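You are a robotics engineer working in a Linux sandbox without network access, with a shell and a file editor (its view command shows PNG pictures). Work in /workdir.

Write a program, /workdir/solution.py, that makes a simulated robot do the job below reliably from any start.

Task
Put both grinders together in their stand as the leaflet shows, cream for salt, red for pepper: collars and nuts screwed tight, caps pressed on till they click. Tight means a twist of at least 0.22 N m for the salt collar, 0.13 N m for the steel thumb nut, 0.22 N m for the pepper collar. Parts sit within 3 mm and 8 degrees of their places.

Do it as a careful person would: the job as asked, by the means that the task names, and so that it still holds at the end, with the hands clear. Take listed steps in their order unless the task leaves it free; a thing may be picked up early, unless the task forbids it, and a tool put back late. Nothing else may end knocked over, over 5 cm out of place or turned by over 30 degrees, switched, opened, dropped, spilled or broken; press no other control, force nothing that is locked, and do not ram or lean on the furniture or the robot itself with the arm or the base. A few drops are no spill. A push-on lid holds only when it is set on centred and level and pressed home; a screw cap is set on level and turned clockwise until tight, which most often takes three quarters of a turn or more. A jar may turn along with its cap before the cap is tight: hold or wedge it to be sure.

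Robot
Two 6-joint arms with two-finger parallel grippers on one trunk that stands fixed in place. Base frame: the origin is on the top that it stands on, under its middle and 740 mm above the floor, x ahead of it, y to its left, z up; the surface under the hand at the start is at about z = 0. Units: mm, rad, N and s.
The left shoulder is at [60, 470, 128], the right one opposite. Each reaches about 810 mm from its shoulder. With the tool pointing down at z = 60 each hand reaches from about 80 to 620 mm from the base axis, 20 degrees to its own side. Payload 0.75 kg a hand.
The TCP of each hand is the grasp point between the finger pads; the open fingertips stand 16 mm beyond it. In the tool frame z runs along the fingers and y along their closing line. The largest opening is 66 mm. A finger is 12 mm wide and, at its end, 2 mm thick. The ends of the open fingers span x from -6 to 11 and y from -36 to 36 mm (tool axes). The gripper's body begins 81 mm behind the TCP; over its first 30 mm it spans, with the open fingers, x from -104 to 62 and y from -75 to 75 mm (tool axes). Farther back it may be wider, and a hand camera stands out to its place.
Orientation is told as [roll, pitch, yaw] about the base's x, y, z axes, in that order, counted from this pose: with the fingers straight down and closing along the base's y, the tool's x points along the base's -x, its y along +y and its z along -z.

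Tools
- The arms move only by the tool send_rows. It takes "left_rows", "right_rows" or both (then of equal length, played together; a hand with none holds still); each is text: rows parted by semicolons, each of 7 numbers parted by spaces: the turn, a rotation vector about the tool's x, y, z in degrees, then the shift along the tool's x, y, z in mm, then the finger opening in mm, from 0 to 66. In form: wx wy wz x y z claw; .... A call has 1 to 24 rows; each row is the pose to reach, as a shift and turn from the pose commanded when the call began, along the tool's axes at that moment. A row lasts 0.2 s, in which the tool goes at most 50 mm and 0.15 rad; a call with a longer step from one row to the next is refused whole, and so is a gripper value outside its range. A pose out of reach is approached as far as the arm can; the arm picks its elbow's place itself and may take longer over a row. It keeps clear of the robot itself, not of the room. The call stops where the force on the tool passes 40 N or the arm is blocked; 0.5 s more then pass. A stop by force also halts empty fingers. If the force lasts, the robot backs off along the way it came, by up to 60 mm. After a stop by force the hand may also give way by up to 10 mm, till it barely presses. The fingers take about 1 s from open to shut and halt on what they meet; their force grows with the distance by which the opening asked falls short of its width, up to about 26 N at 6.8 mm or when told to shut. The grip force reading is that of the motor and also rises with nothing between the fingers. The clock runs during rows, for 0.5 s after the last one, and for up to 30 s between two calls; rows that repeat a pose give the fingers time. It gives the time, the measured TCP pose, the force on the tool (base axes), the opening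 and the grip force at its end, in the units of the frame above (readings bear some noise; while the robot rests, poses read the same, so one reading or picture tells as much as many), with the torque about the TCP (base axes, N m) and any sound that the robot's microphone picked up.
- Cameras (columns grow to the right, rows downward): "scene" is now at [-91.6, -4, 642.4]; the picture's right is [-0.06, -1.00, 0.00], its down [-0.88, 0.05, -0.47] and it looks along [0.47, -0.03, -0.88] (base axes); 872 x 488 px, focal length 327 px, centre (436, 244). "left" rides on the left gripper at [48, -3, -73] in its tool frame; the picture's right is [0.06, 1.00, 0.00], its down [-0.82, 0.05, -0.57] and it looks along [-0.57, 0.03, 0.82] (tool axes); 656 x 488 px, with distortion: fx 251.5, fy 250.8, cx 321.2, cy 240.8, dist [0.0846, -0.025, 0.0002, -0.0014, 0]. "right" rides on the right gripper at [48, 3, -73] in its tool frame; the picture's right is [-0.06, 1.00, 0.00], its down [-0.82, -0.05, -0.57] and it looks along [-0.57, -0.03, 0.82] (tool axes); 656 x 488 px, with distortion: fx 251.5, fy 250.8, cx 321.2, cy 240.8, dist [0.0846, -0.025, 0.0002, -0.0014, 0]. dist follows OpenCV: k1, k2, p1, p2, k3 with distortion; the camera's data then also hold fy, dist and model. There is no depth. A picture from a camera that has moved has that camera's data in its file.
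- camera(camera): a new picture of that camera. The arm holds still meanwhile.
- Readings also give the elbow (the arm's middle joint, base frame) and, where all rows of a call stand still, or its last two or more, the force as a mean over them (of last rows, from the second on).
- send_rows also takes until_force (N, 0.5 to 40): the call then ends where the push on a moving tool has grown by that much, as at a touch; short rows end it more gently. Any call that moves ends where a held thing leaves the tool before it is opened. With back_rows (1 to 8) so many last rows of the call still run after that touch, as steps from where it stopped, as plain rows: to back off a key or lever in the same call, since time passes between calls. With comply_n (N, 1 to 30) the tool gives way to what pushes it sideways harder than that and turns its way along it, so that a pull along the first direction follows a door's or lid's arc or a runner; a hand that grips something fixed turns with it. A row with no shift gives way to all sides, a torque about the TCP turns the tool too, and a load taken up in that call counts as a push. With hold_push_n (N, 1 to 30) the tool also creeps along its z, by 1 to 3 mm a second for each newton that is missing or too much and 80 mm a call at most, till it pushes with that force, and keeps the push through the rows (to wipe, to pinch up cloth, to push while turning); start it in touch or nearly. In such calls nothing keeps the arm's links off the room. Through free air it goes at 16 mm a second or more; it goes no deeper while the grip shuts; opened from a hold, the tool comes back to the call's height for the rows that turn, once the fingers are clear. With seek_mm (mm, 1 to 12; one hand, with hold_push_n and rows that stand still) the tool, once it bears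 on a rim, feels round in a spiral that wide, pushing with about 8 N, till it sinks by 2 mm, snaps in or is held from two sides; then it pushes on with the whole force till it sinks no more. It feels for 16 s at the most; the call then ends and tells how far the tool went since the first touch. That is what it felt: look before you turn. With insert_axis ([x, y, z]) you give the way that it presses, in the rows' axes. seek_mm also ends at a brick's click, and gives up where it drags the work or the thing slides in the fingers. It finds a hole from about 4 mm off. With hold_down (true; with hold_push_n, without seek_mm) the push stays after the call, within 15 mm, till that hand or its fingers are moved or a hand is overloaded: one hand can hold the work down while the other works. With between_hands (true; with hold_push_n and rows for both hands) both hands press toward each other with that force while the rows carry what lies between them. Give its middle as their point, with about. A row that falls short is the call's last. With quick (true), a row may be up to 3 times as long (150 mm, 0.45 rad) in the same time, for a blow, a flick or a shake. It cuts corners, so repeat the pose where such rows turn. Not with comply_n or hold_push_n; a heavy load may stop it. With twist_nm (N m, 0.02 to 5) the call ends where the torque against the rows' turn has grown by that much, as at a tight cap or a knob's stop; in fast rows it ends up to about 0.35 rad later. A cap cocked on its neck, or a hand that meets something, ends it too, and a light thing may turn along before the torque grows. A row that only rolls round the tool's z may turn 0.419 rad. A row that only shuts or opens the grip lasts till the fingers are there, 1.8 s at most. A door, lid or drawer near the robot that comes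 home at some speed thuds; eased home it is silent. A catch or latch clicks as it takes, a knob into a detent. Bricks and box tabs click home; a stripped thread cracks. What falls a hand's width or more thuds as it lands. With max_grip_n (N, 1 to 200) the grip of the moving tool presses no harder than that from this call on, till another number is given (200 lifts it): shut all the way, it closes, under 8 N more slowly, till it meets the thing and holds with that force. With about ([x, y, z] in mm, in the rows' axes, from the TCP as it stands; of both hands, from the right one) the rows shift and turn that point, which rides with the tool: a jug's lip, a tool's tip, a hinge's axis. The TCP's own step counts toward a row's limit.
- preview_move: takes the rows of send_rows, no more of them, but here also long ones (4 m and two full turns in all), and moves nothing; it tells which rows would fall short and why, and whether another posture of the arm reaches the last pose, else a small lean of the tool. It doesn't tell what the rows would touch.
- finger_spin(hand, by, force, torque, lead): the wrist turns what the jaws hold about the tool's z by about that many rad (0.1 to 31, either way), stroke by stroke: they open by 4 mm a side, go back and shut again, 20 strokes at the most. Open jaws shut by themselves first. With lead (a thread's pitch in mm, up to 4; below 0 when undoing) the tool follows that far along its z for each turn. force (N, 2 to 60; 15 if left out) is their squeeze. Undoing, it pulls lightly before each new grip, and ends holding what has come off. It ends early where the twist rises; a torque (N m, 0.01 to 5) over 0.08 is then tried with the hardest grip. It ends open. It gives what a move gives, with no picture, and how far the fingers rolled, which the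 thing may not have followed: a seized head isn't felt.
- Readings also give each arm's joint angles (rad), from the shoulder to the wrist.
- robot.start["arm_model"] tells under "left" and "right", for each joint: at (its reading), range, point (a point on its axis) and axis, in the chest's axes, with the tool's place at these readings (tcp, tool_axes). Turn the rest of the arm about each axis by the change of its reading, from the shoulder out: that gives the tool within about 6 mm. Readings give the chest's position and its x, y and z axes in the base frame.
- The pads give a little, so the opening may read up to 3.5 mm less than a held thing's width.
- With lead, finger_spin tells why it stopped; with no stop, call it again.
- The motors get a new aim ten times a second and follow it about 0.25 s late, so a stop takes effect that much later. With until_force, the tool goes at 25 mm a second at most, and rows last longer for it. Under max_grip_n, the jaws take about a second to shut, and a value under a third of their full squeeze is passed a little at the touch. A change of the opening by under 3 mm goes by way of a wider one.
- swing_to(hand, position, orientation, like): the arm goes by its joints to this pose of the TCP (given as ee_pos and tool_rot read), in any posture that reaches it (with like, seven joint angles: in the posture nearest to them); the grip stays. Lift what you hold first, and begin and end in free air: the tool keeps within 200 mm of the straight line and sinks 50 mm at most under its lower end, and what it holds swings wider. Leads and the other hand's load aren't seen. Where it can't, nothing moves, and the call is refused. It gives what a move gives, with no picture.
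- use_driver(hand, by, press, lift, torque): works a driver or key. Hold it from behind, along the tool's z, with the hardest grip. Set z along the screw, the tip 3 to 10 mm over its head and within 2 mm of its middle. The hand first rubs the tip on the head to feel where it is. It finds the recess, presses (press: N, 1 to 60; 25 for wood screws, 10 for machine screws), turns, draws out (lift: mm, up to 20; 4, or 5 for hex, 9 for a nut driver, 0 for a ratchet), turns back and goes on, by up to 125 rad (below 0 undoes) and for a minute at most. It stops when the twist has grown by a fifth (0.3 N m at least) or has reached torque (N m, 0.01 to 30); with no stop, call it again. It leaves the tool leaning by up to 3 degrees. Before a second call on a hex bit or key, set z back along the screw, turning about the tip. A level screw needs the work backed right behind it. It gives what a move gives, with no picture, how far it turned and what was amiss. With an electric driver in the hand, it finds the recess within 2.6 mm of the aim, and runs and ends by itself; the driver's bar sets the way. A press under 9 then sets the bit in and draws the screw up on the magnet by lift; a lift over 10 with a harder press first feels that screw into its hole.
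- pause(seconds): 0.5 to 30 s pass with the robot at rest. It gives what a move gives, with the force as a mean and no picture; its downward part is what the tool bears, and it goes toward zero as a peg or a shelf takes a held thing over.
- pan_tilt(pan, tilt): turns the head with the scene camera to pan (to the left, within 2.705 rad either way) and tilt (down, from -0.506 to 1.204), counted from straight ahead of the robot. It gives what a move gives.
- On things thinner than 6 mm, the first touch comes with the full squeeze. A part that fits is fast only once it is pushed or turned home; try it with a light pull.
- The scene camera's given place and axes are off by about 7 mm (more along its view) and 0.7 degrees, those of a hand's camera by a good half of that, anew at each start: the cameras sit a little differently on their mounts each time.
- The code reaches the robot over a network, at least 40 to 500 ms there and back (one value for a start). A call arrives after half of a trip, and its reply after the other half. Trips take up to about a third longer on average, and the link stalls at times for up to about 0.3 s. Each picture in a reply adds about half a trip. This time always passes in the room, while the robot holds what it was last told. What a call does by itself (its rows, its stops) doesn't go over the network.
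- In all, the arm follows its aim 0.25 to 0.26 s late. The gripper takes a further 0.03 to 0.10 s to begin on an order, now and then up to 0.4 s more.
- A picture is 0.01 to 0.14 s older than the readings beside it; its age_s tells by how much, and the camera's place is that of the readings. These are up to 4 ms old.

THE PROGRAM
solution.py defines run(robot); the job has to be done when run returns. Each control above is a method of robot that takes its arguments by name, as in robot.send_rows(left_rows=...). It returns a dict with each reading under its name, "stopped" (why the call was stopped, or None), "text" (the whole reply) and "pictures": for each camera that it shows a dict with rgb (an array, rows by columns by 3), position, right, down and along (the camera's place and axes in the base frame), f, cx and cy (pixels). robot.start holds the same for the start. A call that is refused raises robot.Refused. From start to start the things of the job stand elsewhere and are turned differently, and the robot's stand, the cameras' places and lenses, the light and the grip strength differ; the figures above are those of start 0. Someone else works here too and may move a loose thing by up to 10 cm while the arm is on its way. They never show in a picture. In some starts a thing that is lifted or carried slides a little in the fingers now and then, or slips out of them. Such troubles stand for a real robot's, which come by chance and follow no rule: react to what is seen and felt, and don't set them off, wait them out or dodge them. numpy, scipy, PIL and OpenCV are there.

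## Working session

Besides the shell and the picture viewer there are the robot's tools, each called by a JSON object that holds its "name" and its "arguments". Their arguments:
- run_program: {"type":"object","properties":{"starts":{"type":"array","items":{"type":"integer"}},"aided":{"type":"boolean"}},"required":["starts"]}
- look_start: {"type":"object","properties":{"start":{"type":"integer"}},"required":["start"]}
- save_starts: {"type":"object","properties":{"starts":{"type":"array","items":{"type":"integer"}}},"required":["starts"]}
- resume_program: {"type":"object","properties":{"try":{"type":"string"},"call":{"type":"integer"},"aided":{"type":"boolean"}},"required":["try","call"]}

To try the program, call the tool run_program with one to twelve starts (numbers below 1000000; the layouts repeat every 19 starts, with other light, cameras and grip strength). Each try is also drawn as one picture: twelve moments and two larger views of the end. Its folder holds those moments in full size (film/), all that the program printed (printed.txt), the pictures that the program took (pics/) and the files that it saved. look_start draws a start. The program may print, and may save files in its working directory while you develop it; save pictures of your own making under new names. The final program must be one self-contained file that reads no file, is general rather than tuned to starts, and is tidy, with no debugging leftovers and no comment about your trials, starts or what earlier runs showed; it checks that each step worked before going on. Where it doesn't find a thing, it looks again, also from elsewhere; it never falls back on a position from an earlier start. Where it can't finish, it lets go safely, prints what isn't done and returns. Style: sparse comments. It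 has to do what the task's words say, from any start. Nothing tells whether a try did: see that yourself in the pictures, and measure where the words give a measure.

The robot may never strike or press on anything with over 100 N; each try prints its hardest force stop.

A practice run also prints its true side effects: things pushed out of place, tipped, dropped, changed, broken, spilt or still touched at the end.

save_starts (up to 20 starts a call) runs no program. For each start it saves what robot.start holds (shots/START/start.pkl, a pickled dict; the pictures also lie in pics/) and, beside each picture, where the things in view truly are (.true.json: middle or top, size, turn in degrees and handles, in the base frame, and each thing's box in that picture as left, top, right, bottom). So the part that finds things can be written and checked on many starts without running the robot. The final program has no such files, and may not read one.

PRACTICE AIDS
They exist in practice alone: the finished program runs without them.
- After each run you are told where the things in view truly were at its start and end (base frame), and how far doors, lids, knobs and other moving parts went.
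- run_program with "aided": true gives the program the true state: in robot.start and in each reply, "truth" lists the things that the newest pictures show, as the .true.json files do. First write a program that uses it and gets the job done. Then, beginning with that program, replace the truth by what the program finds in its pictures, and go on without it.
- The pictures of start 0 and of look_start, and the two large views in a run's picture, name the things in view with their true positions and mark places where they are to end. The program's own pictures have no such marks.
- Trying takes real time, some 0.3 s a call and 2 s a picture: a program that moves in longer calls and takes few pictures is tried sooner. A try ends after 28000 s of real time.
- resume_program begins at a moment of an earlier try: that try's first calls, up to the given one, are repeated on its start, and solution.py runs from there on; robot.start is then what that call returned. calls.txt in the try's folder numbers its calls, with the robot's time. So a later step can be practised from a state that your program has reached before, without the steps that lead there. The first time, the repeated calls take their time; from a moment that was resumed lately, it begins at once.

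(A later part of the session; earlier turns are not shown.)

```bash
cd /workdir; ls; ls runs | tail -14; wc -l src/*; cat dev/build.sh
```

```text
__pycache__
dev
pics
runs
shots
solution.py
src
src_v1
src_v2
src_v3
src_v4
src_v5
start0
022_start55
023_start1
024_start56
024_start58
024_start59
024_start60
024_start62
024_start63
024_start65
024_start66
024_start69
024_start71
024_start72
024_start74
  410 src/a_vision.py
  320 src/b_arm.py
  795 src/c_job.py
 1525 total
#!/bin/bash
cd /workdir
(echo "import os; os.environ['OPENBLAS_NUM_THREADS']='1'"; cat src/a_vision.py src/b_arm.py src/c_job.py dev/tail.py dev/$1.py) > solution.py
python3 -m py_compile solution.py
```

```bash
cd /workdir; cat src/c_job.py
```

```text
ORDER = ['jar', 'seal', 'collar', 'spring', 'ring', 'cone', 'head', 'washer', 'nut', 'cap']
TRAY, RIBS, PLATE, WELLS_APART = 4., 11., 12., 104.
# Height of the fingertips over a held part's foot, and the opening that then reads.
HOLD = dict(jar=44, seal=-2, collar=1, spring=2, ring=7, cone=6, head=14, washer=-1.3, nut=2, cap=6)
WIDTH = dict(jar=51, seal=46.4, collar=49.5, spring=10.5, ring=28.3, cone=15.2, head=49.3, washer=16, nut=19.6, cap=39.3)
# Where a part sits between the fingers, along the tool's x; screwed ones sit on the wrist's axis.
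PAD = dict(collar=-.7, nut=-.7, seal=3, washer=3)
# Rings that hide their guide seem this much farther along the tool's x than they are.
AIM = dict(seal=.5, collar=.9)
# Heights over the jar's foot at which a part's foot meets its guide, is past it, rests when set on, and belongs.
ENTRY = dict(jar=16, seal=77, collar=78, spring=125, ring=87, cone=125, head=125, washer=125, nut=126, cap=121)
PAST = dict(jar=5, seal=66.5, collar=76.2, spring=90, ring=84.6, cone=98, head=85, washer=121, nut=125.3, cap=120)
SEAT = dict(jar=0, seal=62, collar=66, spring=82.5, ring=82.5, cone=92.5, head=83, washer=114, nut=118, cap=114)
REST = dict(SEAT, seal=63, collar=72.5, washer=119, nut=123.8, cap=117)
# How far over its seat a part may be seen to sit.
LEEWAY = dict(dict.fromkeys(ORDER, 2.4), spring=7, ring=3, cone=4.5, washer=3, cap=1.5)
# Twists in N m: one that is surely tight, and the one that ends a stroke at once.
TIGHTEN = dict(collar=(.25, .33), nut=(.17, .24))
STROKES = dict(collar=14, nut=28)
PUSH = 30
SWEEP = 1.45
SHOULDER, WRIST = (1,), (3, 4)
PROBES = (0, 0, 0, 0, .8, -.8, 0, 1.3, -1.3, 0, .8, -.8, 2, -2)


class Grinder:
    """One set of parts with the arm that builds it."""

    def __init__(self, name, colour, arm):
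        self.name, self.arm, self.well = name, arm, None
        hues = dict(jar=name, seal='orange', collar=colour, head=colour, cap=colour)
        self.blank = {kind: Body(kind, hues.get(kind, 'grey')) for kind in ORDER}
        self.stack, self.loose, self.spots, self.shunned = [], {}, [], []
        self.pending = None     # the part that is set on but not yet found to sit right
        self.levels = []        # the pending part's heights as measured so far
        self.hint = None        # where a missing part was last
        self.posture = None     # the joint angles to return to while the hand lies level

    def guides(self):
        """The parts that the next one is centred on."""
        kinds = ('collar', 'head') if len(self.stack) > 2 else ('jar',)
        return [body for body in self.stack if body.kind in kinds] or [self.well]

    def crown(self):
        """What shows best of the grinder from above."""
        return [self.well, *(body for body in self.stack if body.radius > 20)][-1]

    def parts(self):
        return [body for body in (self.well, *self.stack, self.pending) if body is not None]

    def point(self, height):
        """On the grinder's axis, this far over the jar's foot."""
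        return np.r_[self.well.at[:2], PLATE + height]

    def top(self):
        return max(body.at[2] + body.height for body in self.parts()) - PLATE

    def shift(self, shift):
        for body in self.parts():
            body.at[:2] += shift[:2]

    def level(self):
        """Height of the pending part's foot over the jar's."""
        return self.pending.at[2] - PLATE

    def threaded(self):
        """Whether the pending part has been seen to go down its thread."""
        kind = self.pending.kind
        return kind in TIGHTEN and sum(level < REST[kind] - 1.2 for level in self.levels) > 1

    def foot(self):
        """The held part's foot, counted from the jar's."""
        return apply(self.arm.T, self.arm.held.at) - self.point(0)

    def field(self):
        """Corners of this arm's half of the table."""
        return ((0, 20), (350, 440)) if self.arm.side > 0 else ((0, -440), (350, -20))


class Job:
    def __init__(self, robot):
        self.robot = robot
        self.grinders = [Grinder('salt', 'cream', Arm(robot, 'left')), Grinder('pepper', 'red', Arm(robot, 'right'))]

    def bodies(self, *but):
        return [body for g in self.grinders for body in (*g.parts(), *g.loose.values()) if body not in but]

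    def other(self, g):
        return next(each for each in self.grinders if each is not g)

    def plate(self):
        """The stand's plate, whose lettering can pass for small parts."""
        return [Body('plate', 'wood', g.well.at) for g in self.grinders]

    # Finding things

    def survey(self):
        """Finds the cameras' mounts, the arms' errors, the stand and the parts."""
        for g in self.grinders:
            arm = g.arm
            for x, y in ((200, 250), (140, 280), (240, 300)):
                arm.swing(upright((x, y * arm.side, 220)))
                arm.mount, found = find_mount(arm.look(), arm.given_mount, arm.width)
                note('mount', gap(arm.mount, arm.given_mount), found)  # D
                if found > .6:
                    break
            else:
                raise Failed(f'the {arm.name} camera does not show its fingers')
        picture = self.robot.start['pictures']['scene']
        for attempt in range(4):
            if self.overview(View(picture)) and self.tour():
                return
            for g in self.grinders:
                g.arm.go(upright((310, (280 + 20 * attempt) * g.arm.side, 250)))
            picture = self.robot.camera(camera='scene')['pictures']['scene']
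        raise Failed('the stand and the parts cannot be made out')

    def overview(self, scene):
        """Rough places of the wells and the large parts."""
        wells = self.pair([search([scene], Body('well', 'wood'), (50, -200), (350, 200), [0])] * 2, .25)
        for g, well in zip(self.grinders, wells):
            g.well, g.loose = well.copy(well.at * [1, 1, 0]), {}
            large = [g.blank[kind] for kind in ('collar', 'head', 'seal', 'cap', 'ring')]
            for _, body in identify([scene], large, *g.field(), [TRAY], wells):
                if body:
                    g.loose[body.kind] = body.copy([*body.at[:2], RIBS if body.kind == 'seal' else TRAY])
        return wells and all(len(g.loose) > 2 for g in self.grinders)

    @staticmethod
    def pair(found, least):
        """The best two finds that stand as the stand's wells do, left one first."""
        pairs = [(s + t, [a, b]) for s, a in found[0] for t, b in found[1]
                 if min(s, t) > least and abs(norm((a.at - b.at)[:2]) - WELLS_APART) < 9 and a.at[1] > b.at[1]]
        return max(pairs, key=lambda item: item[0], default=(0, []))[1]

    def tour(self):
        """Looks at trays and stand from many postures; tells whether the pictures agree."""
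        views = []
        for g in self.grinders:
            arm, side = g.arm, g.arm.side
            tray, stand = np.mean([body.at for body in g.loose.values()], 0) * [1, 1, 0], g.well.at
            for at, yaw in ((tray + [40, 10 * side, 170], 0), (tray + [-80, 0, 140], 0), (tray + [-60, -10 * side, 150], -1.3),
                            (tray + [-85, -60 * side, 120], 0), (stand + [0, -40 * side, 150], -1.2),
                            (stand + [20, -20 * side, 110], -.3), (stand + [10, 0, 190], .3), (tray + [10, -20 * side, 140], .7)):
                arm.go(upright(at, yaw * side))
                views.append(arm.look())
            arm.go(upright(tray + [0, 30 * side, 170]))
        for g in self.grinders:
            g.arm.error[:] = 0
        for view in views:
            view.T = view.arm.true(view.q) @ view.arm.mount
        sightings = calibrate([g.arm for g in self.grinders], views, self.bodies())
        for view in views: snap(view, self.bodies(), 'survey')  # D
        for g in self.grinders:
            marks = [mark for arm, mark, miss in sightings if arm is g.arm and miss < 6]
            note('calibration', len(marks), marks.count(g.well), np.array(sorted(m for a, _, m in sightings if a is g.arm))[::-4], np.degrees(g.arm.error[:6]))  # D
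            if len(marks) < 12 or marks.count(g.well) < 3:
                return False
        for g in self.grinders:
            mine = [view for view in views if view.arm is g.arm and abs(view.eye[1]) > 130]
            g.loose = {body.kind: body for body in self.confirmed(mine, g.loose.values())}
            rest = [g.blank[kind] for kind in ORDER if kind not in g.loose]
            for score, body in identify(mine, rest, *g.field(), [TRAY, RIBS], self.bodies() + self.plate()):
                if body:
                    g.loose[body.kind] = self.settled(body)
                    note(body.kind, body.at, score)  # D
            g.spots = [body.at.copy() for body in g.loose.values() if body.radius > 12 and body.kind != 'seal']
        return True

    def confirmed(self, views, bodies):
        """Those of the bodies that the views show in their places."""
        scores = [sight(views, body, 2, others=self.bodies(body))[1] for body in bodies]
        note('confirmed', [(body.kind, round(float(score), 2)) for body, score in zip(bodies, scores)])  # D
        return [body for body, score in zip(bodies, scores) if score > .42]

    @staticmethod
    def settled(body):
        """The body standing upright on the nearest level that can bear it."""
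        z = body.at[2]
        return body.copy([*body.at[:2], RIBS if z > 7.5 and HOLD[body.kind] < 0 else TRAY if z > 1.2 else 0], Z)

    def views_of(self, arm, places, level):
        """Pictures from above these places, or from as near as the arm gets."""
        views, home = [], arm.home(level)
        for x, y in places:
            wish = np.array([np.clip(x, 90, 300), np.clip(y * arm.side, -40, 380) * arm.side, level])
            goals = (upright(wish + share * (home - wish)) for share in (0, .2, .4, .7))
            self.travel(arm, next((goal for goal in goals if arm.reaches(goal)), upright(home)))
            views.append(arm.look())
        return views

    def candidates(self, g, kind):
        """Yields places where the part may stand: as last seen, round about there, then anywhere on this side."""
        arm, blank = g.arm, g.blank[kind]
        if kind in g.loose:
            yield g.loose[kind]
            g.hint = g.loose.pop(kind).at[:2]
        areas = [(*g.field(), grid([110, 240], np.array([110, 220, 330]) * arm.side), [])]
        if g.hint is not None:
            places = g.hint + np.array([[50, 45], [-40, 45], [-40, -45], [50, -45]])
            areas.insert(0, (g.hint - 125, g.hint + 125, places, self.plate()))
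        for low, high, places, barred in areas:
            views = self.views_of(arm, places, 150 if blank.radius < 12 else 190)
            others = self.confirmed(views, list(g.loose.values())) + self.bodies(*g.loose.values())
            levels = dict(seal=[TRAY, RIBS, 20, 29, 38], washer=[TRAY, RIBS]).get(kind, [TRAY])
            found = search(views, blank, low, high, levels, others + barred)
            note('find', kind, [(round(float(s), 2), b.at) for s, b in found])  # D
            for view in views: snap(view, [b for _, b in found], 'find_' + kind)  # D
            for score, body in found[:3]:
                if score > (.22 if kind in ('jar', 'seal') else .3):
                    if kind == 'seal':
                        body, score = askew(views, body, others)
                        note('askew', body.at, body.axis, score)  # D
                    yield body if body.axis[2] < .996 or kind == 'seal' and body.at[2] > 14 else self.settled(body)

    def find_stand(self, g):
        """Searches for the stand, with what is in it, round its last place; returns how far it has moved."""
        idle = self.other(g)
        middle = np.mean([each.well.at[:2] for each in self.grinders], 0)
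        crowns, views, found = [each.crown() for each in self.grinders], [], []
        self.park(g)
        for shifts in ([(-30, 50), (60, 30)], [(-70, -10), (20, -20), (110, -10)]):
            if not found:
                views += self.views_of(idle.arm, middle + np.array(shifts) * [1, idle.arm.side], 140 + max(crown.at[2] for crown in crowns))
                found = self.pair([search(views, crown, crown.at[:2] - 125, crown.at[:2] + 125, [crown.at[2]]) for crown in crowns], .3)
                note('find stand', [b.at for b in found], 'was', [b.at for b in crowns])  # D
                for view in views: snap(view, found, 'find_stand')  # D
        shifts = [seen.at - crown.at for crown, seen in zip(crowns, found)]
        for each, shift in zip(self.grinders, shifts):
            each.shift(shift)
        self.park(idle)
        if not found:
            raise Failed('the stand cannot be found')
        return max(norm(shift[:2]) for shift in shifts)

    # Moving

    def travel(self, arm, goal):
        """Goes to the goal over whatever stands on the way."""
        if arm.adrift:
            arm.relax()
        a, b = arm.T[:3, 3], goal[:3, 3]
        room = 22 + (TIP if arm.held is None else max(TIP, arm.held.at[2]))
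        low = level = room + max([15.] + [body.at[2] + body.height for g in self.grinders if g.arm is arm for body in g.loose.values()])
        for body in self.bodies():
            share = np.clip((body.at - a)[:2] @ (b - a)[:2] / max((b - a)[:2] @ (b - a)[:2], 1), 0, 1)
            if norm((a + share * (b - a) - body.at)[:2]) < body.radius + 70:
                level = max(level, room + body.at[2] + body.height)

        def climb(T):
            """The way up to the level; close to the shoulder it leads by the tray's middle."""
            if T[2, 3] > level - 5:
                return []
            top = shifted(T, Z * (level - T[2, 3]))
            return [top] if arm.tucked(top) else [shifted(T, Z * max(low - T[2, 3], 0)), pose(arm.home(level), T[:3, :3])]

        arm.go(*climb(arm.T), *climb(goal)[::-1], goal)

    def park(self, g):
        self.travel(g.arm, upright(g.arm.home(150)))

    @staticmethod
    def aim(arm, foot, yaw=0.):
        """Tool pose that holds the part upright with its foot here."""
        R = turn(Z * yaw) @ DOWN
        R = onto(R @ arm.held.axis, Z) @ R
        return pose(foot - R @ arm.held.at, R)

    def lower(self, arm, base, heights, yaw=0., push=6, free=None):
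        """Takes the held part down through these heights over the base; tells whether something bears it."""
        for height in heights:
            arm.go(self.aim(arm, base + Z * height, yaw), free=free)
            foot = apply(arm.T, arm.held.at) - base
            note('   foot', foot, 'for', height, 'F', arm.force[2])  # D
            if arm.force[2] > push and foot[2] > height or foot[2] > height + 6:
                return True
        return False

    # Picking up

    def clearance(self, T, opening, part=None):
        """Least gap between the hand at this pose and the things round the part, or the leaflet behind them."""
        corners = FINGER[[1, 2, 7, 0, 1]] + Y * (opening / 2 + 2)
        points = np.concatenate([np.linspace(a, b, 10) for a, b in zip(corners, corners[1:])])
< truncated lines 287-483 >
...         if kind == 'nut' and self.hangs(g):
                    self.lower(arm, g.point(0), np.arange(entry, entry - 14, -3))
                    break
            arm.go(self.aim(arm, target(entry + 6)))
            tilt = arm.held.axis[0]
            if self.inspect(g, 3) < (.2 if kind == 'jar' else .27) and not doubted:
                doubted = True
                self.hover(g)
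                continue
            if kind == 'seal' and abs(tilt - arm.held.axis[0]) > .035:
                # The side that caught has been tipped up.
                probe = .8 * np.sign(tilt - arm.held.axis[0])
            for _ in range(3):
                goal = target(g.foot()[2])
                note('   off', apply(arm.T, arm.held.at) - goal, g.foot()[2], 'probe', probe)  # D
                if norm(apply(arm.T, arm.held.at) - goal) < .7:
                    break
                arm.go(self.aim(arm, goal), free=WRIST)
            if not self.lower(arm, g.point(0), (entry - 3, entry - 7), free=SHOULDER):
                if g.foot()[2] > REST[kind] + 9:
                    arm.go(self.aim(arm, g.point(REST[kind] + 5)), until_force=14)
                if g.foot()[2] < REST[kind] + 10 and (kind != 'washer' or g.foot()[2] > REST[kind]):
                    depth = 4 if kind == 'washer' else 12
                    self.lower(arm, g.point(0), np.arange(min(g.foot()[2] - 3, REST[kind]), REST[kind] - depth, -3))
            note('peck', kind, g.foot(), 'rest', REST[kind])  # D
            if g.foot()[2] + min(arm.held.at[2] - TIP, 0) * (kind == 'seal') < PAST[kind]:
                break
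            entry, caught = min(g.foot()[2], ENTRY[kind]), True
        else:
            raise Failed(f'the {kind} does not go on')
        g.pending, g.levels = g.blank[kind].copy(g.point(REST[kind])), []
        if kind == 'cap' and not arm.clicked:
            arm.bear(15, 3)
        if kind == 'washer':
            # The fingers cannot open inside the head's rim, so the washer slides down the last of the shaft.
            for _ in range(3):
                low = g.crown().point(g.crown().height)[2] + 2.3 - apply(arm.T, Z * TIP)[2]
                note('   tips', apply(arm.T, Z * TIP)[2] - PLATE)  # D
                if low < 1:
                    break
                arm.go(shifted(arm.T, Z * low), free=SHOULDER)

    def measure(self, g, view, depth):
        """Looks for the pending part within this depth of its level and notes that; tells whether it shows."""
        part, guides = g.pending, g.guides()
        others = self.bodies(*guides, part)
        shifts = grid(span(5.6, .8), span(5.6, .8), span(depth, .8))
        scores = match([view], [part], shifts, others + guides) + match([view], guides, shifts * [1, 1, 0], others + [part])
        best = shifts[np.argmax(scores - .002 * norm(shifts, axis=1))]
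        seen, found, _ = fit([view], [part.copy(part.at + Z * best[2]), *guides], (3, 3, .3), others=others, start=best * [1, 1, 0])
        if found > .33:
            g.shift(seen[0].at - part.at)
        (seen,), score, _ = fit([view], seen[:1], (.4, .4, 3), .04, others=others + guides)
        note('measure', g.name, part.kind, seen.at - g.point(0), seen.axis, score, 'group', found, best, 'seat', SEAT[part.kind])  # D
        snap(view, [seen], 'measure_' + part.kind, g.stack)  # D
        faint = part.kind in ('jar', 'spring')
        if score < (.36 if faint else .4 if part.kind in TIGHTEN else .45) or seen.at[2] - PLATE < SEAT[part.kind] - (4 if faint else 2.2):
            return False
        part.at[2] = seen.at[2]
        g.levels.append(g.level())
        return True

    def screw(self, g, kind):
        """Turns the part down its thread stroke by stroke, then tightens it; the push keeps the jar from turning."""
        arm, stiff, last, low, wedge = g.arm, False, False, 0, 0
        for stroke in range(STROKES[kind]):
            if stroke or arm.held is None:
                arm.loosen(7 if kind == 'nut' else 11)
                arm.roll(yaw_of(arm.T) - SWEEP, .41)
                self.measure(g, arm.look(), 4)
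                if stroke > 7 and not g.threaded():
                    g.loose[kind], g.pending = g.pending, None
                    self.release(arm)
                    raise Failed(f'the {kind} does not take its thread')
                low += g.level() < SEAT[kind] + .5
                last = not last and (stiff and g.level() < SEAT[kind] + 2.5 or low > 2 * (kind == 'nut'))
                if last and kind == 'nut':
                    return self.tighten(g)
                if not self.regrip(arm, g.pending.copy(g.point(max(g.level(), SEAT[kind]))), turn(Z * SWEEP) @ DOWN, cup=last):
                    last = False
                    continue
            start = yaw_of(arm.T)
            if last:
                arm.bear(PUSH, 7, wedge)
                note('tighten at', arm.force)  # D
                tight = arm.wind(.6, .025, *TIGHTEN[kind])
                note('tighten', start - yaw_of(arm.T), g.foot(), 'F', arm.force, 'T', arm.torque * 100, arm.width, tight)  # D
                if tight:
                    return
                # If the jar has turned along, a push aside wedges it in its well.
                wedge = -4 if wedge > 0 else 4
            else:
                near = g.level() < SEAT[kind] + 2.5
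                arm.bear(11 if near and kind == 'collar' else 8, 2)
                stiff = arm.roll(start + SWEEP, .13 if near else .25, twist_nm=.08)
                note('turn', start - yaw_of(arm.T), g.foot(), 'F', arm.force, 'T', arm.torque * 100, arm.width, stiff)  # D
        raise Failed(f'the {kind} does not get tight')

    def regrip(self, arm, part, R, cup=False):
        """Grips the screwed part again; held by its cup, the collar has the fingertips on its shoulder."""
        goal = shifted(self.grasp(part, R), Z * (24 if cup else 3 if part.kind == 'collar' else 1))
        if not cup and arm.width < WIDTH[part.kind] + 4:
            arm.grip(WIDTH[part.kind] + 9)
        for _ in range(4):
            if norm(gap(goal, arm.T)[:3]) > 1:
                arm.go(goal)
        if cup:
            arm.grip(45.5)
            arm.go(shifted(goal, -Z * 11))
            note('cup', apply(arm.T, Z * TIP) - part.at, arm.force)  # D
        arm.grip(0)
        arm.take(part)
        note('regrip', arm.width, arm.held.at)  # D
        return abs(arm.width - (40 if cup else WIDTH[part.kind])) < 2.5

    def steady(self, g):
        """Grips the collar from the side, so that the grinder cannot turn."""
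        arm, bodies = g.arm, [body.copy() for body in g.stack if body.radius > 25]
        R = turn(Z * arm.bearing(g.well.at)) @ DOWN @ turn(-Y * 1.48)
        collar = g.point(SEAT['collar'] + 9)

        def before(distance, rise=0):
            return pose(collar + Z * rise - R @ [3, 0, 8 + distance], R)

        arm.opening = 66
        self.park(g)
        g.posture = arm.q.copy()
        arm.swing(before(100, 80), near=np.r_[arm.q[:3], 0, -1, 0])
        for distance, reach in ((90, 15), (35, 8)):
            arm.go(before(distance, distance / 4))
            view = arm.look()
            shift, found = locate(view, bodies, reach, .6 * reach)
            bodies = [body.copy(body.at + shift) for body in bodies]
            collar += shift
            note('steady', shift, found, arm.q)  # D
            snap(view, bodies, 'side')  # D
            if found < .25:
                raise Failed('the grinder does not show from the side')
        for _ in range(2):
            arm.go(before(0))
        arm.grip(0)
        note('steadied', arm.width, arm.force, gap(arm.T, before(0))[:3])  # D
        if not 47 < arm.width < 54:
            raise Failed('the collar was not gripped well')

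    def tighten(self, g):
        """Tightens the nut with the idle hand, leaning it to reach, while the grinder's own hand steadies it."""
        self.release(g.arm)
        self.steady(g)
        checkpoint(self, g.name + 'steady')  # D
        arm = self.other(g).arm
        lean = np.arcsin(np.clip((norm((g.well.at - arm.shoulder)[:2]) - 530) / 150, 0, .7))
        R = turn(Z * arm.bearing(g.well.at)) @ DOWN @ turn(-Y * lean) @ turn(-Z * .3)
        bodies = [g.pending.copy(g.point(SEAT['nut'])), *g.guides()]
        arm.opening = WIDTH['nut'] + 14
        self.travel(arm, shifted(self.grasp(bodies[0], R), Z * 25))
        for stroke in range(20):
            view = arm.look()
            shift, found = locate(view, bodies, 4 if stroke else 9, 3 if stroke else 6)
            note('over nut', shift, found, 'lean', lean, arm.q)  # D
            snap(view, [b.copy(b.at + shift) for b in bodies], 'lean')  # D
            if found > .3:
                bodies = [body.copy(body.at + shift) for body in bodies]
            elif not stroke:
                raise Failed('the nut does not show')
            tight = False
            if self.regrip(arm, bodies[0], R):
                arm.held = None
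                tight = arm.wind(.65, .03, *TIGHTEN['nut'])
            note('tighten', turn_of(R.T @ arm.T[:3, :3])[2], 'F', arm.force, 'T', arm.twist * 100, arm.width, tight)  # D
            arm.loosen(7)
            if tight:
                return self.unhand(g)
            arm.roll(turn_of(arm.T[:3, :3].T @ R)[2], .41)
        raise Failed('the nut does not get tight')

    def unhand(self, g):
        """Takes both hands off a steadied grinder."""
        arm, idle = g.arm, self.other(g)
        self.release(idle.arm)
        idle.arm.opening = 66
        self.park(idle)
        arm.loosen(20)
        back = shifted(arm.T, -45 * arm.T[:3, 2])
        arm.go(back, shifted(back, -45 * arm.T[:3, 2] + Z * 70))
        arm.swing(upright(arm.home(170)), near=g.posture)
        g.posture = None

    def press(self, g):
        """Presses the cap home with the closed fingertips."""
        arm, top = g.arm, REST['cap'] + g.pending.height

        def above(height):
            return upright(g.point(top + height + TIP) + X * 3)

        arm.go(shifted(arm.T, Z * max(above(14)[2, 3] - arm.T[2, 3], 0)), above(14))
        self.measure(g, arm.look(), 6)
        arm.grip(0)
        arm.go(above(4))
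        arm.go(above(-3))
        for push in (12, 20, 26, 31):
            arm.bear(push, 2)
            note('press', push, apply(arm.T, Z * TIP) - g.point(0), arm.force, arm.clicked)  # D
            if arm.clicked:
                break
        arm.relax()

    def judge(self, g):
        """Looks from above what has become of the pending part; tells whether it sits in its place."""
        arm, part, kind, levels = g.arm, g.pending, g.pending.kind, []
        height = max(g.top(), REST[kind] + part.height) + 30
        lift = shifted(arm.T, Z * max(PLATE + height - arm.T[2, 3], 0))
        arm.opening = 66
        for yaw, more in ((np.clip(yaw_of(lift), -1, 1), 0), (-.7 * arm.side, 10), (.5 * arm.side, 20)):
            arm.go(*[lift] * (not more), upright(g.point(height + more), yaw))
            part.at[2], view = PLATE + SEAT[kind] + 3, arm.look()
            if self.measure(g, view, 6 if not more else 10):
                levels.append(g.level())
                if g.level() - SEAT[kind] < LEEWAY[kind]:
                    return True
        if levels:
            part.at[2] = PLATE + np.median(levels)
            if not g.threaded() and (kind not in ('collar', 'nut', 'cap') or g.level() > PAST[kind] + 1.5):
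                g.loose[kind], g.pending = part, None
        elif kind == 'seal' and (cocked := askew([view], part.copy(g.point(72))))[1] > .5:
            g.loose[kind], g.pending = cocked[0], None
        elif self.find_stand(g) > 4:
            return self.judge(g)
        elif not g.threaded():
            g.hint, g.pending = g.well.at[:2].copy(), None
        return False

    def recover(self, g, kind):
        """Frees the hand after a mishap and finds out whether the part is on the grinder."""
        arm = g.arm
        if g.posture is not None:
            self.unhand(g)
        if arm.lost:
            at, arm.held, arm.opening = apply(arm.T, arm.held.at), None, arm.span + 4
            g.hint = at[:2]
            if g.pending is None and norm((at - g.well.at)[:2]) < 15:
                g.pending, g.levels = g.blank[kind].copy(g.point(REST[kind])), []
        if g.pending is not None:
            self.release(arm)
            self.judge(g)
        elif arm.held is not None:
            self.set_down(g)

    def mount(self, g, kind):
        """Does one step of the leaflet for one grinder."""
        g.shunned, g.hint, tight = [], None, kind not in TIGHTEN
        for attempt in range(6):
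            try:
                if attempt:
                    self.recover(g, kind)
                if g.pending is None:
                    tight, g.arm.clicked = kind not in TIGHTEN, False
                    self.pick(g, kind)
                    self.insert(g, kind)
                    if kind in ('collar', 'nut', 'cap'): checkpoint(self, g.name + kind + 'down')  # D
                if not tight:
                    self.screw(g, kind)
                    tight = True
                if g.arm.held is not None:
                    self.release(g.arm)
                if kind == 'cap' and not g.arm.clicked:
                    self.press(g)
                if not self.judge(g):
                    tight, g.arm.clicked = kind not in TIGHTEN, False
                    raise Failed(f'the {kind} does not sit in its place')
                break
            except Failed as why:
                note('MISHAP', why)  # D
                trouble = why
        else:
            raise trouble
        g.stack.append(g.pending.copy(g.point(SEAT[kind])))
        g.pending = None
        self.park(g)

    def withdraw(self):
        """Puts down what is still held and takes the hands away."""
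        for g in self.grinders:
            for attempt in range(3):
                try:
                    if g.posture is not None:
                        self.unhand(g)
                    elif g.arm.lost:
                        g.arm.held = None
                    elif g.pending is not None or attempt > 1:
                        self.release(g.arm)
                    elif g.arm.held is not None:
                        self.set_down(g)
                    g.arm.opening = 66
                    self.park(g)
                    break
                except Failed as why:
                    print(f'While drawing back: {why}.')


def run(robot):
    job = Job(robot)
    try:
        job.survey()
        for kind in ORDER:
            for g in job.grinders:
                job.mount(g, kind)
    except Failed as why:
        print(f'Stopped: {why}.')
        job.withdraw()
    for g in job.grinders:
        missing = ORDER[len(g.stack):]
        print(f'The {g.name} grinder ' + (f'still lacks: {", ".join(missing)}.' if missing else 'is assembled.'))
```

```bash
cd /workdir; sed -n 280,490p src/c_job.py
```

```text
    # Picking up

    def clearance(self, T, opening, part=None):
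        """Least gap between the hand at this pose and the things round the part, or the leaflet behind them."""
        corners = FINGER[[1, 2, 7, 0, 1]] + Y * (opening / 2 + 2)
        points = np.concatenate([np.linspace(a, b, 10) for a, b in zip(corners, corners[1:])])
        points = apply(T, np.r_[points, points * [1, -1, 1], PALM])
        gaps = [np.maximum(norm((points - body.at)[:, :2], axis=1) - outer, points[:, 2] - body.at[2] - top).min()
                for body in self.bodies(part) + self.plate() for _, outer, _, top in body.tubes]
        return min(*gaps, (350 + .25 * points[:, 2] - points[:, 0]).min())

    @staticmethod
    def hold(part, yaw):
        """Height for the fingertips over the part's foot; they pass under it only beside its ribs."""
        if HOLD[part.kind] > 0:
            return HOLD[part.kind]
        if part.at[2] != RIBS:
            return -.3
        beside = abs(yaw) < .45 or part.kind == 'seal' and (abs(yaw) < .6 or abs(np.cos(yaw)) < .1)
        return HOLD[part.kind] if beside else .6

    def grasp(self, part, R):
        """Tool pose that has the part between the fingertips."""
        slant = R[:, 0] @ part.axis
        height = self.hold(part, yaw_of(R)) + 3 + 5 * norm(np.cross(R[:, 2], part.axis))
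        return pose(part.point(height) - R @ [PAD.get(part.kind, 1.5) + 9 * max(slant, 0), 0, TIP - 3], R)

    def plan(self, g, part, opening):
        """The tool's turn for the best grasp within reach, if there is one; near the shoulder the tool has to lean."""
        arm, options = g.arm, []
        bearing = arm.bearing(part.at)
        slanted = grid(bearing + arm.side * np.array([.12, .3]), [.2, .4, .55, .7])
        for yaw, lean in np.r_[grid(np.radians(np.arange(-105, 106, 15)), [0]), slanted]:
            R = onto(Z, part.axis) @ turn(Z * yaw) @ DOWN @ turn(Y * lean)
            cost = abs(yaw + .1 * arm.side) + 10 * (lean + abs(R[2, 1])) + .5 * (self.hold(part, yaw) - HOLD[part.kind])
            cost += max(8 - self.clearance(self.grasp(part, R), opening, part), 0)
            cost += sum(3 * np.exp(-norm(turn_of(R.T @ bad) / .3) ** 2) for bad in g.shunned)
            options.append((cost, len(options), R))
        for margin in (4, 1):
            for _, _, R in sorted(options):
                T = self.grasp(part, R)
                if arm.reaches(shifted(T, Z * 25 - 45 * R[:, 2]), shifted(T, -margin * turn(Z * bearing) @ [1, 0, .7])):
                    return R

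    def pick(self, g, kind):
        """Ends with the part held squarely, by way of the tray where only a slanted grasp reaches it."""
        for _ in range(3):
            self.seize(g, kind)
            if np.arccos(-g.arm.held.axis[2]) < (.1 if kind in TIGHTEN else .4):
                return
            self.set_down(g)
        raise Failed(f'the {kind} cannot be held squarely')

    def approach(self, g, kind, opening):
        """Ends with the open hand over the part; returns the part as seen from there and the tool's turn."""
        arm = g.arm
        for part in self.candidates(g, kind):
            R = self.plan(g, part, opening)
            if R is None:
                continue
            arm.opening = 66
            # The spring's outline is true only along its axis.
            aside = -40 * R[:, 0] * (kind == 'spring')
            self.travel(arm, shifted(self.grasp(part, R), aside + R[:, 2] / R[2, 2] * (part.height - HOLD[kind] + 28)))
            view = arm.look()
            seen, score, _ = sight([view], part, 14, .5, self.bodies(part))
            note('pick', g.name, kind, part.at, seen.at - part.at, score, 'yaw', yaw_of(R), 'lean', np.arccos(-R[2, 2]))  # D
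            snap(view, [seen], 'over_' + kind)  # D
            if score > (.33 if kind in ('jar', 'spring') else .42):
                g.loose[kind] = seen.copy([*seen.at[:2], part.at[2]])
                return g.loose[kind], R
        raise Failed(f'the {kind} cannot be found within reach')

    def seize(self, g, kind):
        arm, opening = g.arm, min(2 * g.blank[kind].radius + 13, 66)
        part, R = self.approach(g, kind, opening)
        goal = self.grasp(part, R)
        arm.opening = opening
        g.shunned.append(R)
        arm.go(*[shifted(goal, -30 * R[:, 2])] * (kind == 'spring'), shifted(goal, -7 * R[:, 2]))
        arm.go(goal)
        if gap(arm.T, goal)[2] > 1.2:
            arm.go(goal)
        if norm(gap(goal, arm.T)[:2]) > 1.2:
            arm.go(shifted(goal, Z * gap(arm.T, goal)[2]), free=WRIST)
        miss = gap(arm.T, goal)[:3]  # D
        arm.grip(0)
        if not WIDTH[kind] - 1.5 < arm.width < 1.045 * WIDTH[kind] + 1:
            note('bad grip', arm.width, miss)  # D
            snap(arm.look(), [part], 'bad_' + kind)  # D
            arm.grip(opening)
            arm.back_off(35)
            raise Failed(f'the {kind} was not gripped well')
        seen, score = part, 0
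        view = arm.look()
        if kind != 'spring':
            seen, score, _ = sight([view], part, 4, .5, self.bodies(part))
        arm.take(seen if score > .4 else part)
        arm.held.at[1] *= .5 * (score > .4)
        note('gripped', arm.width, 'miss', miss, 'seen', seen.at - part.at, 'in hand', arm.held.at, score)  # D
        snap(view, [arm.held.carried(arm.T)], 'grip_' + kind)  # D
        del g.loose[kind], g.shunned[-1]
        if -R[2, 2] < .99:
            arm.back_off(40)

    def set_down(self, g):
        """Stands the held part on a free place of its tray."""
        arm = g.arm

        def room(spot):
            return min(norm((body.at - spot)[:2]) - body.radius for body in self.bodies())

        def cramped(place):
            return max(12 - self.clearance(self.aim(arm, *place), arm.width + 8), 0) + max(arm.held.radius + 12 - room(place[0]), 0)

        places = [(spot, yaw) for spot in sorted(g.spots, key=room, reverse=True) for yaw in (yaw_of(arm.T), 0, -.8, .8)]
        for spot, yaw in sorted(places, key=cramped):
            if cramped((spot, yaw)) < 10 and arm.reaches(self.aim(arm, spot + Z * 60, yaw), self.aim(arm, spot, yaw)):
                break
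        else:
            raise Failed(f'there is no room to put the {arm.held.kind} down')
        height = max(apply(arm.T, arm.held.at)[2] - spot[2], 8)
        self.travel(arm, self.aim(arm, spot + Z * height, yaw))
        if any(arm.go(self.aim(arm, spot + Z * 8, yaw), until_force=16) for _ in range(2)):
            self.lower(arm, spot, np.arange(2, -14, -3), yaw, 3.5)
        part = arm.held.carried(arm.T)
        note('set down', part.at, spot, 'yaw', yaw, cramped((spot, yaw)))  # D
        g.loose[part.kind] = part.copy([*part.at[:2], TRAY], Z)
        self.release(arm)

    @staticmethod
    def release(arm):
        """Lets go and draws the fingers off the part."""
        arm.loosen(4 if arm.width < 18 else 7)
        arm.back_off(14)

    # Putting together

    @staticmethod
    def in_hand(arm, view):
        """Notes how the held part has slid or tipped; of a small part only a clear slide can be told."""
        T = arm.T
        part, small = arm.held.carried(T), arm.held.radius < 12
        slides = grid([0], [0], np.r_[0, -6:-2:.5, 2.5:6.5:.5]) if small else grid(span(4, 1), [0], span(10, 1))
        cost = .02 * abs(slides[:, 0]) + (.02 if small else .008) * abs(slides[:, 2])
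        slides, options = slides @ T[:3, :3].T, []
        for tilt in span(.48, .08) if part.kind == 'seal' else [0]:
            tipped = part.copy(axis=turn(T[:3, 1] * tilt) @ part.axis)
            scores = match([view], [tipped], slides) - cost - .2 * abs(tilt)
            options.append((scores.max(), tipped.copy(part.at + slides[scores.argmax()])))
        part = max(options, key=lambda option: option[0])[1]
        (part,), score, _ = fit([view], [part], (.6, .6, .01 if small else .5), 1e-4 if small else .02)
        arm.held = part.carried(inverse(T))
        _S['held'] = score  # D

    def inspect(self, g, reach):
        """Measures the held part and the grinder in one picture; returns how well the grinder shows."""
        arm, guides, view = g.arm, g.guides(), g.arm.look()
        if arm.held.kind != 'spring':
            self.in_hand(arm, view)
        shift, found = locate(view, guides, reach, 0, [arm.held.carried(arm.T)] + self.bodies(*guides))
        tag = 'far' if reach > 5 else 'near'  # D
        note('inspect', tag, arm.width, 'in hand', arm.held.at, arm.held.axis, _S.get('held', 0), 'target', shift, found)  # D
        snap(view, [arm.held.carried(arm.T), *[b.copy(b.at + shift) for b in guides]], tag + '_' + arm.held.kind, self.bodies(*guides))  # D
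        if found > .35:
            g.shift(shift)
        return found

    def hangs(self, g):
        """Whether the grinder has come up with the held part, which is then on its thread."""
        arm, guides, view = g.arm, g.guides(), g.arm.look()
        shift, found = locate(view, guides, 3, 12, [arm.held.carried(arm.T)] + self.bodies(*guides))
        note('hangs', shift, found, g.foot(), arm.force)  # D
        snap(view, [arm.held.carried(arm.T), *[b.copy(b.at + shift) for b in guides]], 'hangs_' + arm.held.kind, self.bodies(*guides))  # D
        return found > .35 and shift[2] > 5

    def hover(self, g):
        """Carries the held part to where the grinder is seen to stand."""
        arm = g.arm
        aside = np.array([20, 55 * arm.side, 0]) * (arm.held.radius > 12)
        for _ in range(3):
            self.travel(arm, self.aim(arm, g.point(max(other.top() for other in self.grinders) + 20) + aside))
            if self.inspect(g, 13) > .35:
                return arm.go(*[self.aim(arm, g.point(height)) for height in (g.top() + 19, ENTRY[arm.held.kind] + 13)])
            self.find_stand(g)
        raise Failed('the grinder is not where it seemed')

    def insert(self, g, kind):
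        """Brings the held part down onto its seat, lifting and aiming anew wherever it catches."""
        arm, entry, caught, doubted = g.arm, ENTRY[kind], False, False
        self.hover(g)
        for probe in PROBES:
            # The shoulder alone lowers the part, which keeps the other joints from slipping sideways.
            swing = arm.jacobian(arm.q, g.point(entry))[:3, 1]

            def target(level):
                return g.point(entry) + (probe + AIM.get(kind, 0)) * arm.T[:3, 0] + swing / swing[2] * (level - entry)

            # A collar is only eased, since the jar may already hang on it.
            if caught and kind != 'collar':
                caught = False
                arm.go(self.aim(arm, target(entry + 13)))
                if kind == 'nut' and self.hangs(g):
                    self.lower(arm, g.point(0), np.arange(entry, entry - 14, -3))
                    break
            arm.go(self.aim(arm, target(entry + 6)))
            tilt = arm.held.axis[0]
            if self.inspect(g, 3) < (.2 if kind == 'jar' else .27) and not doubted:
                doubted = True
                self.hover(g)
```

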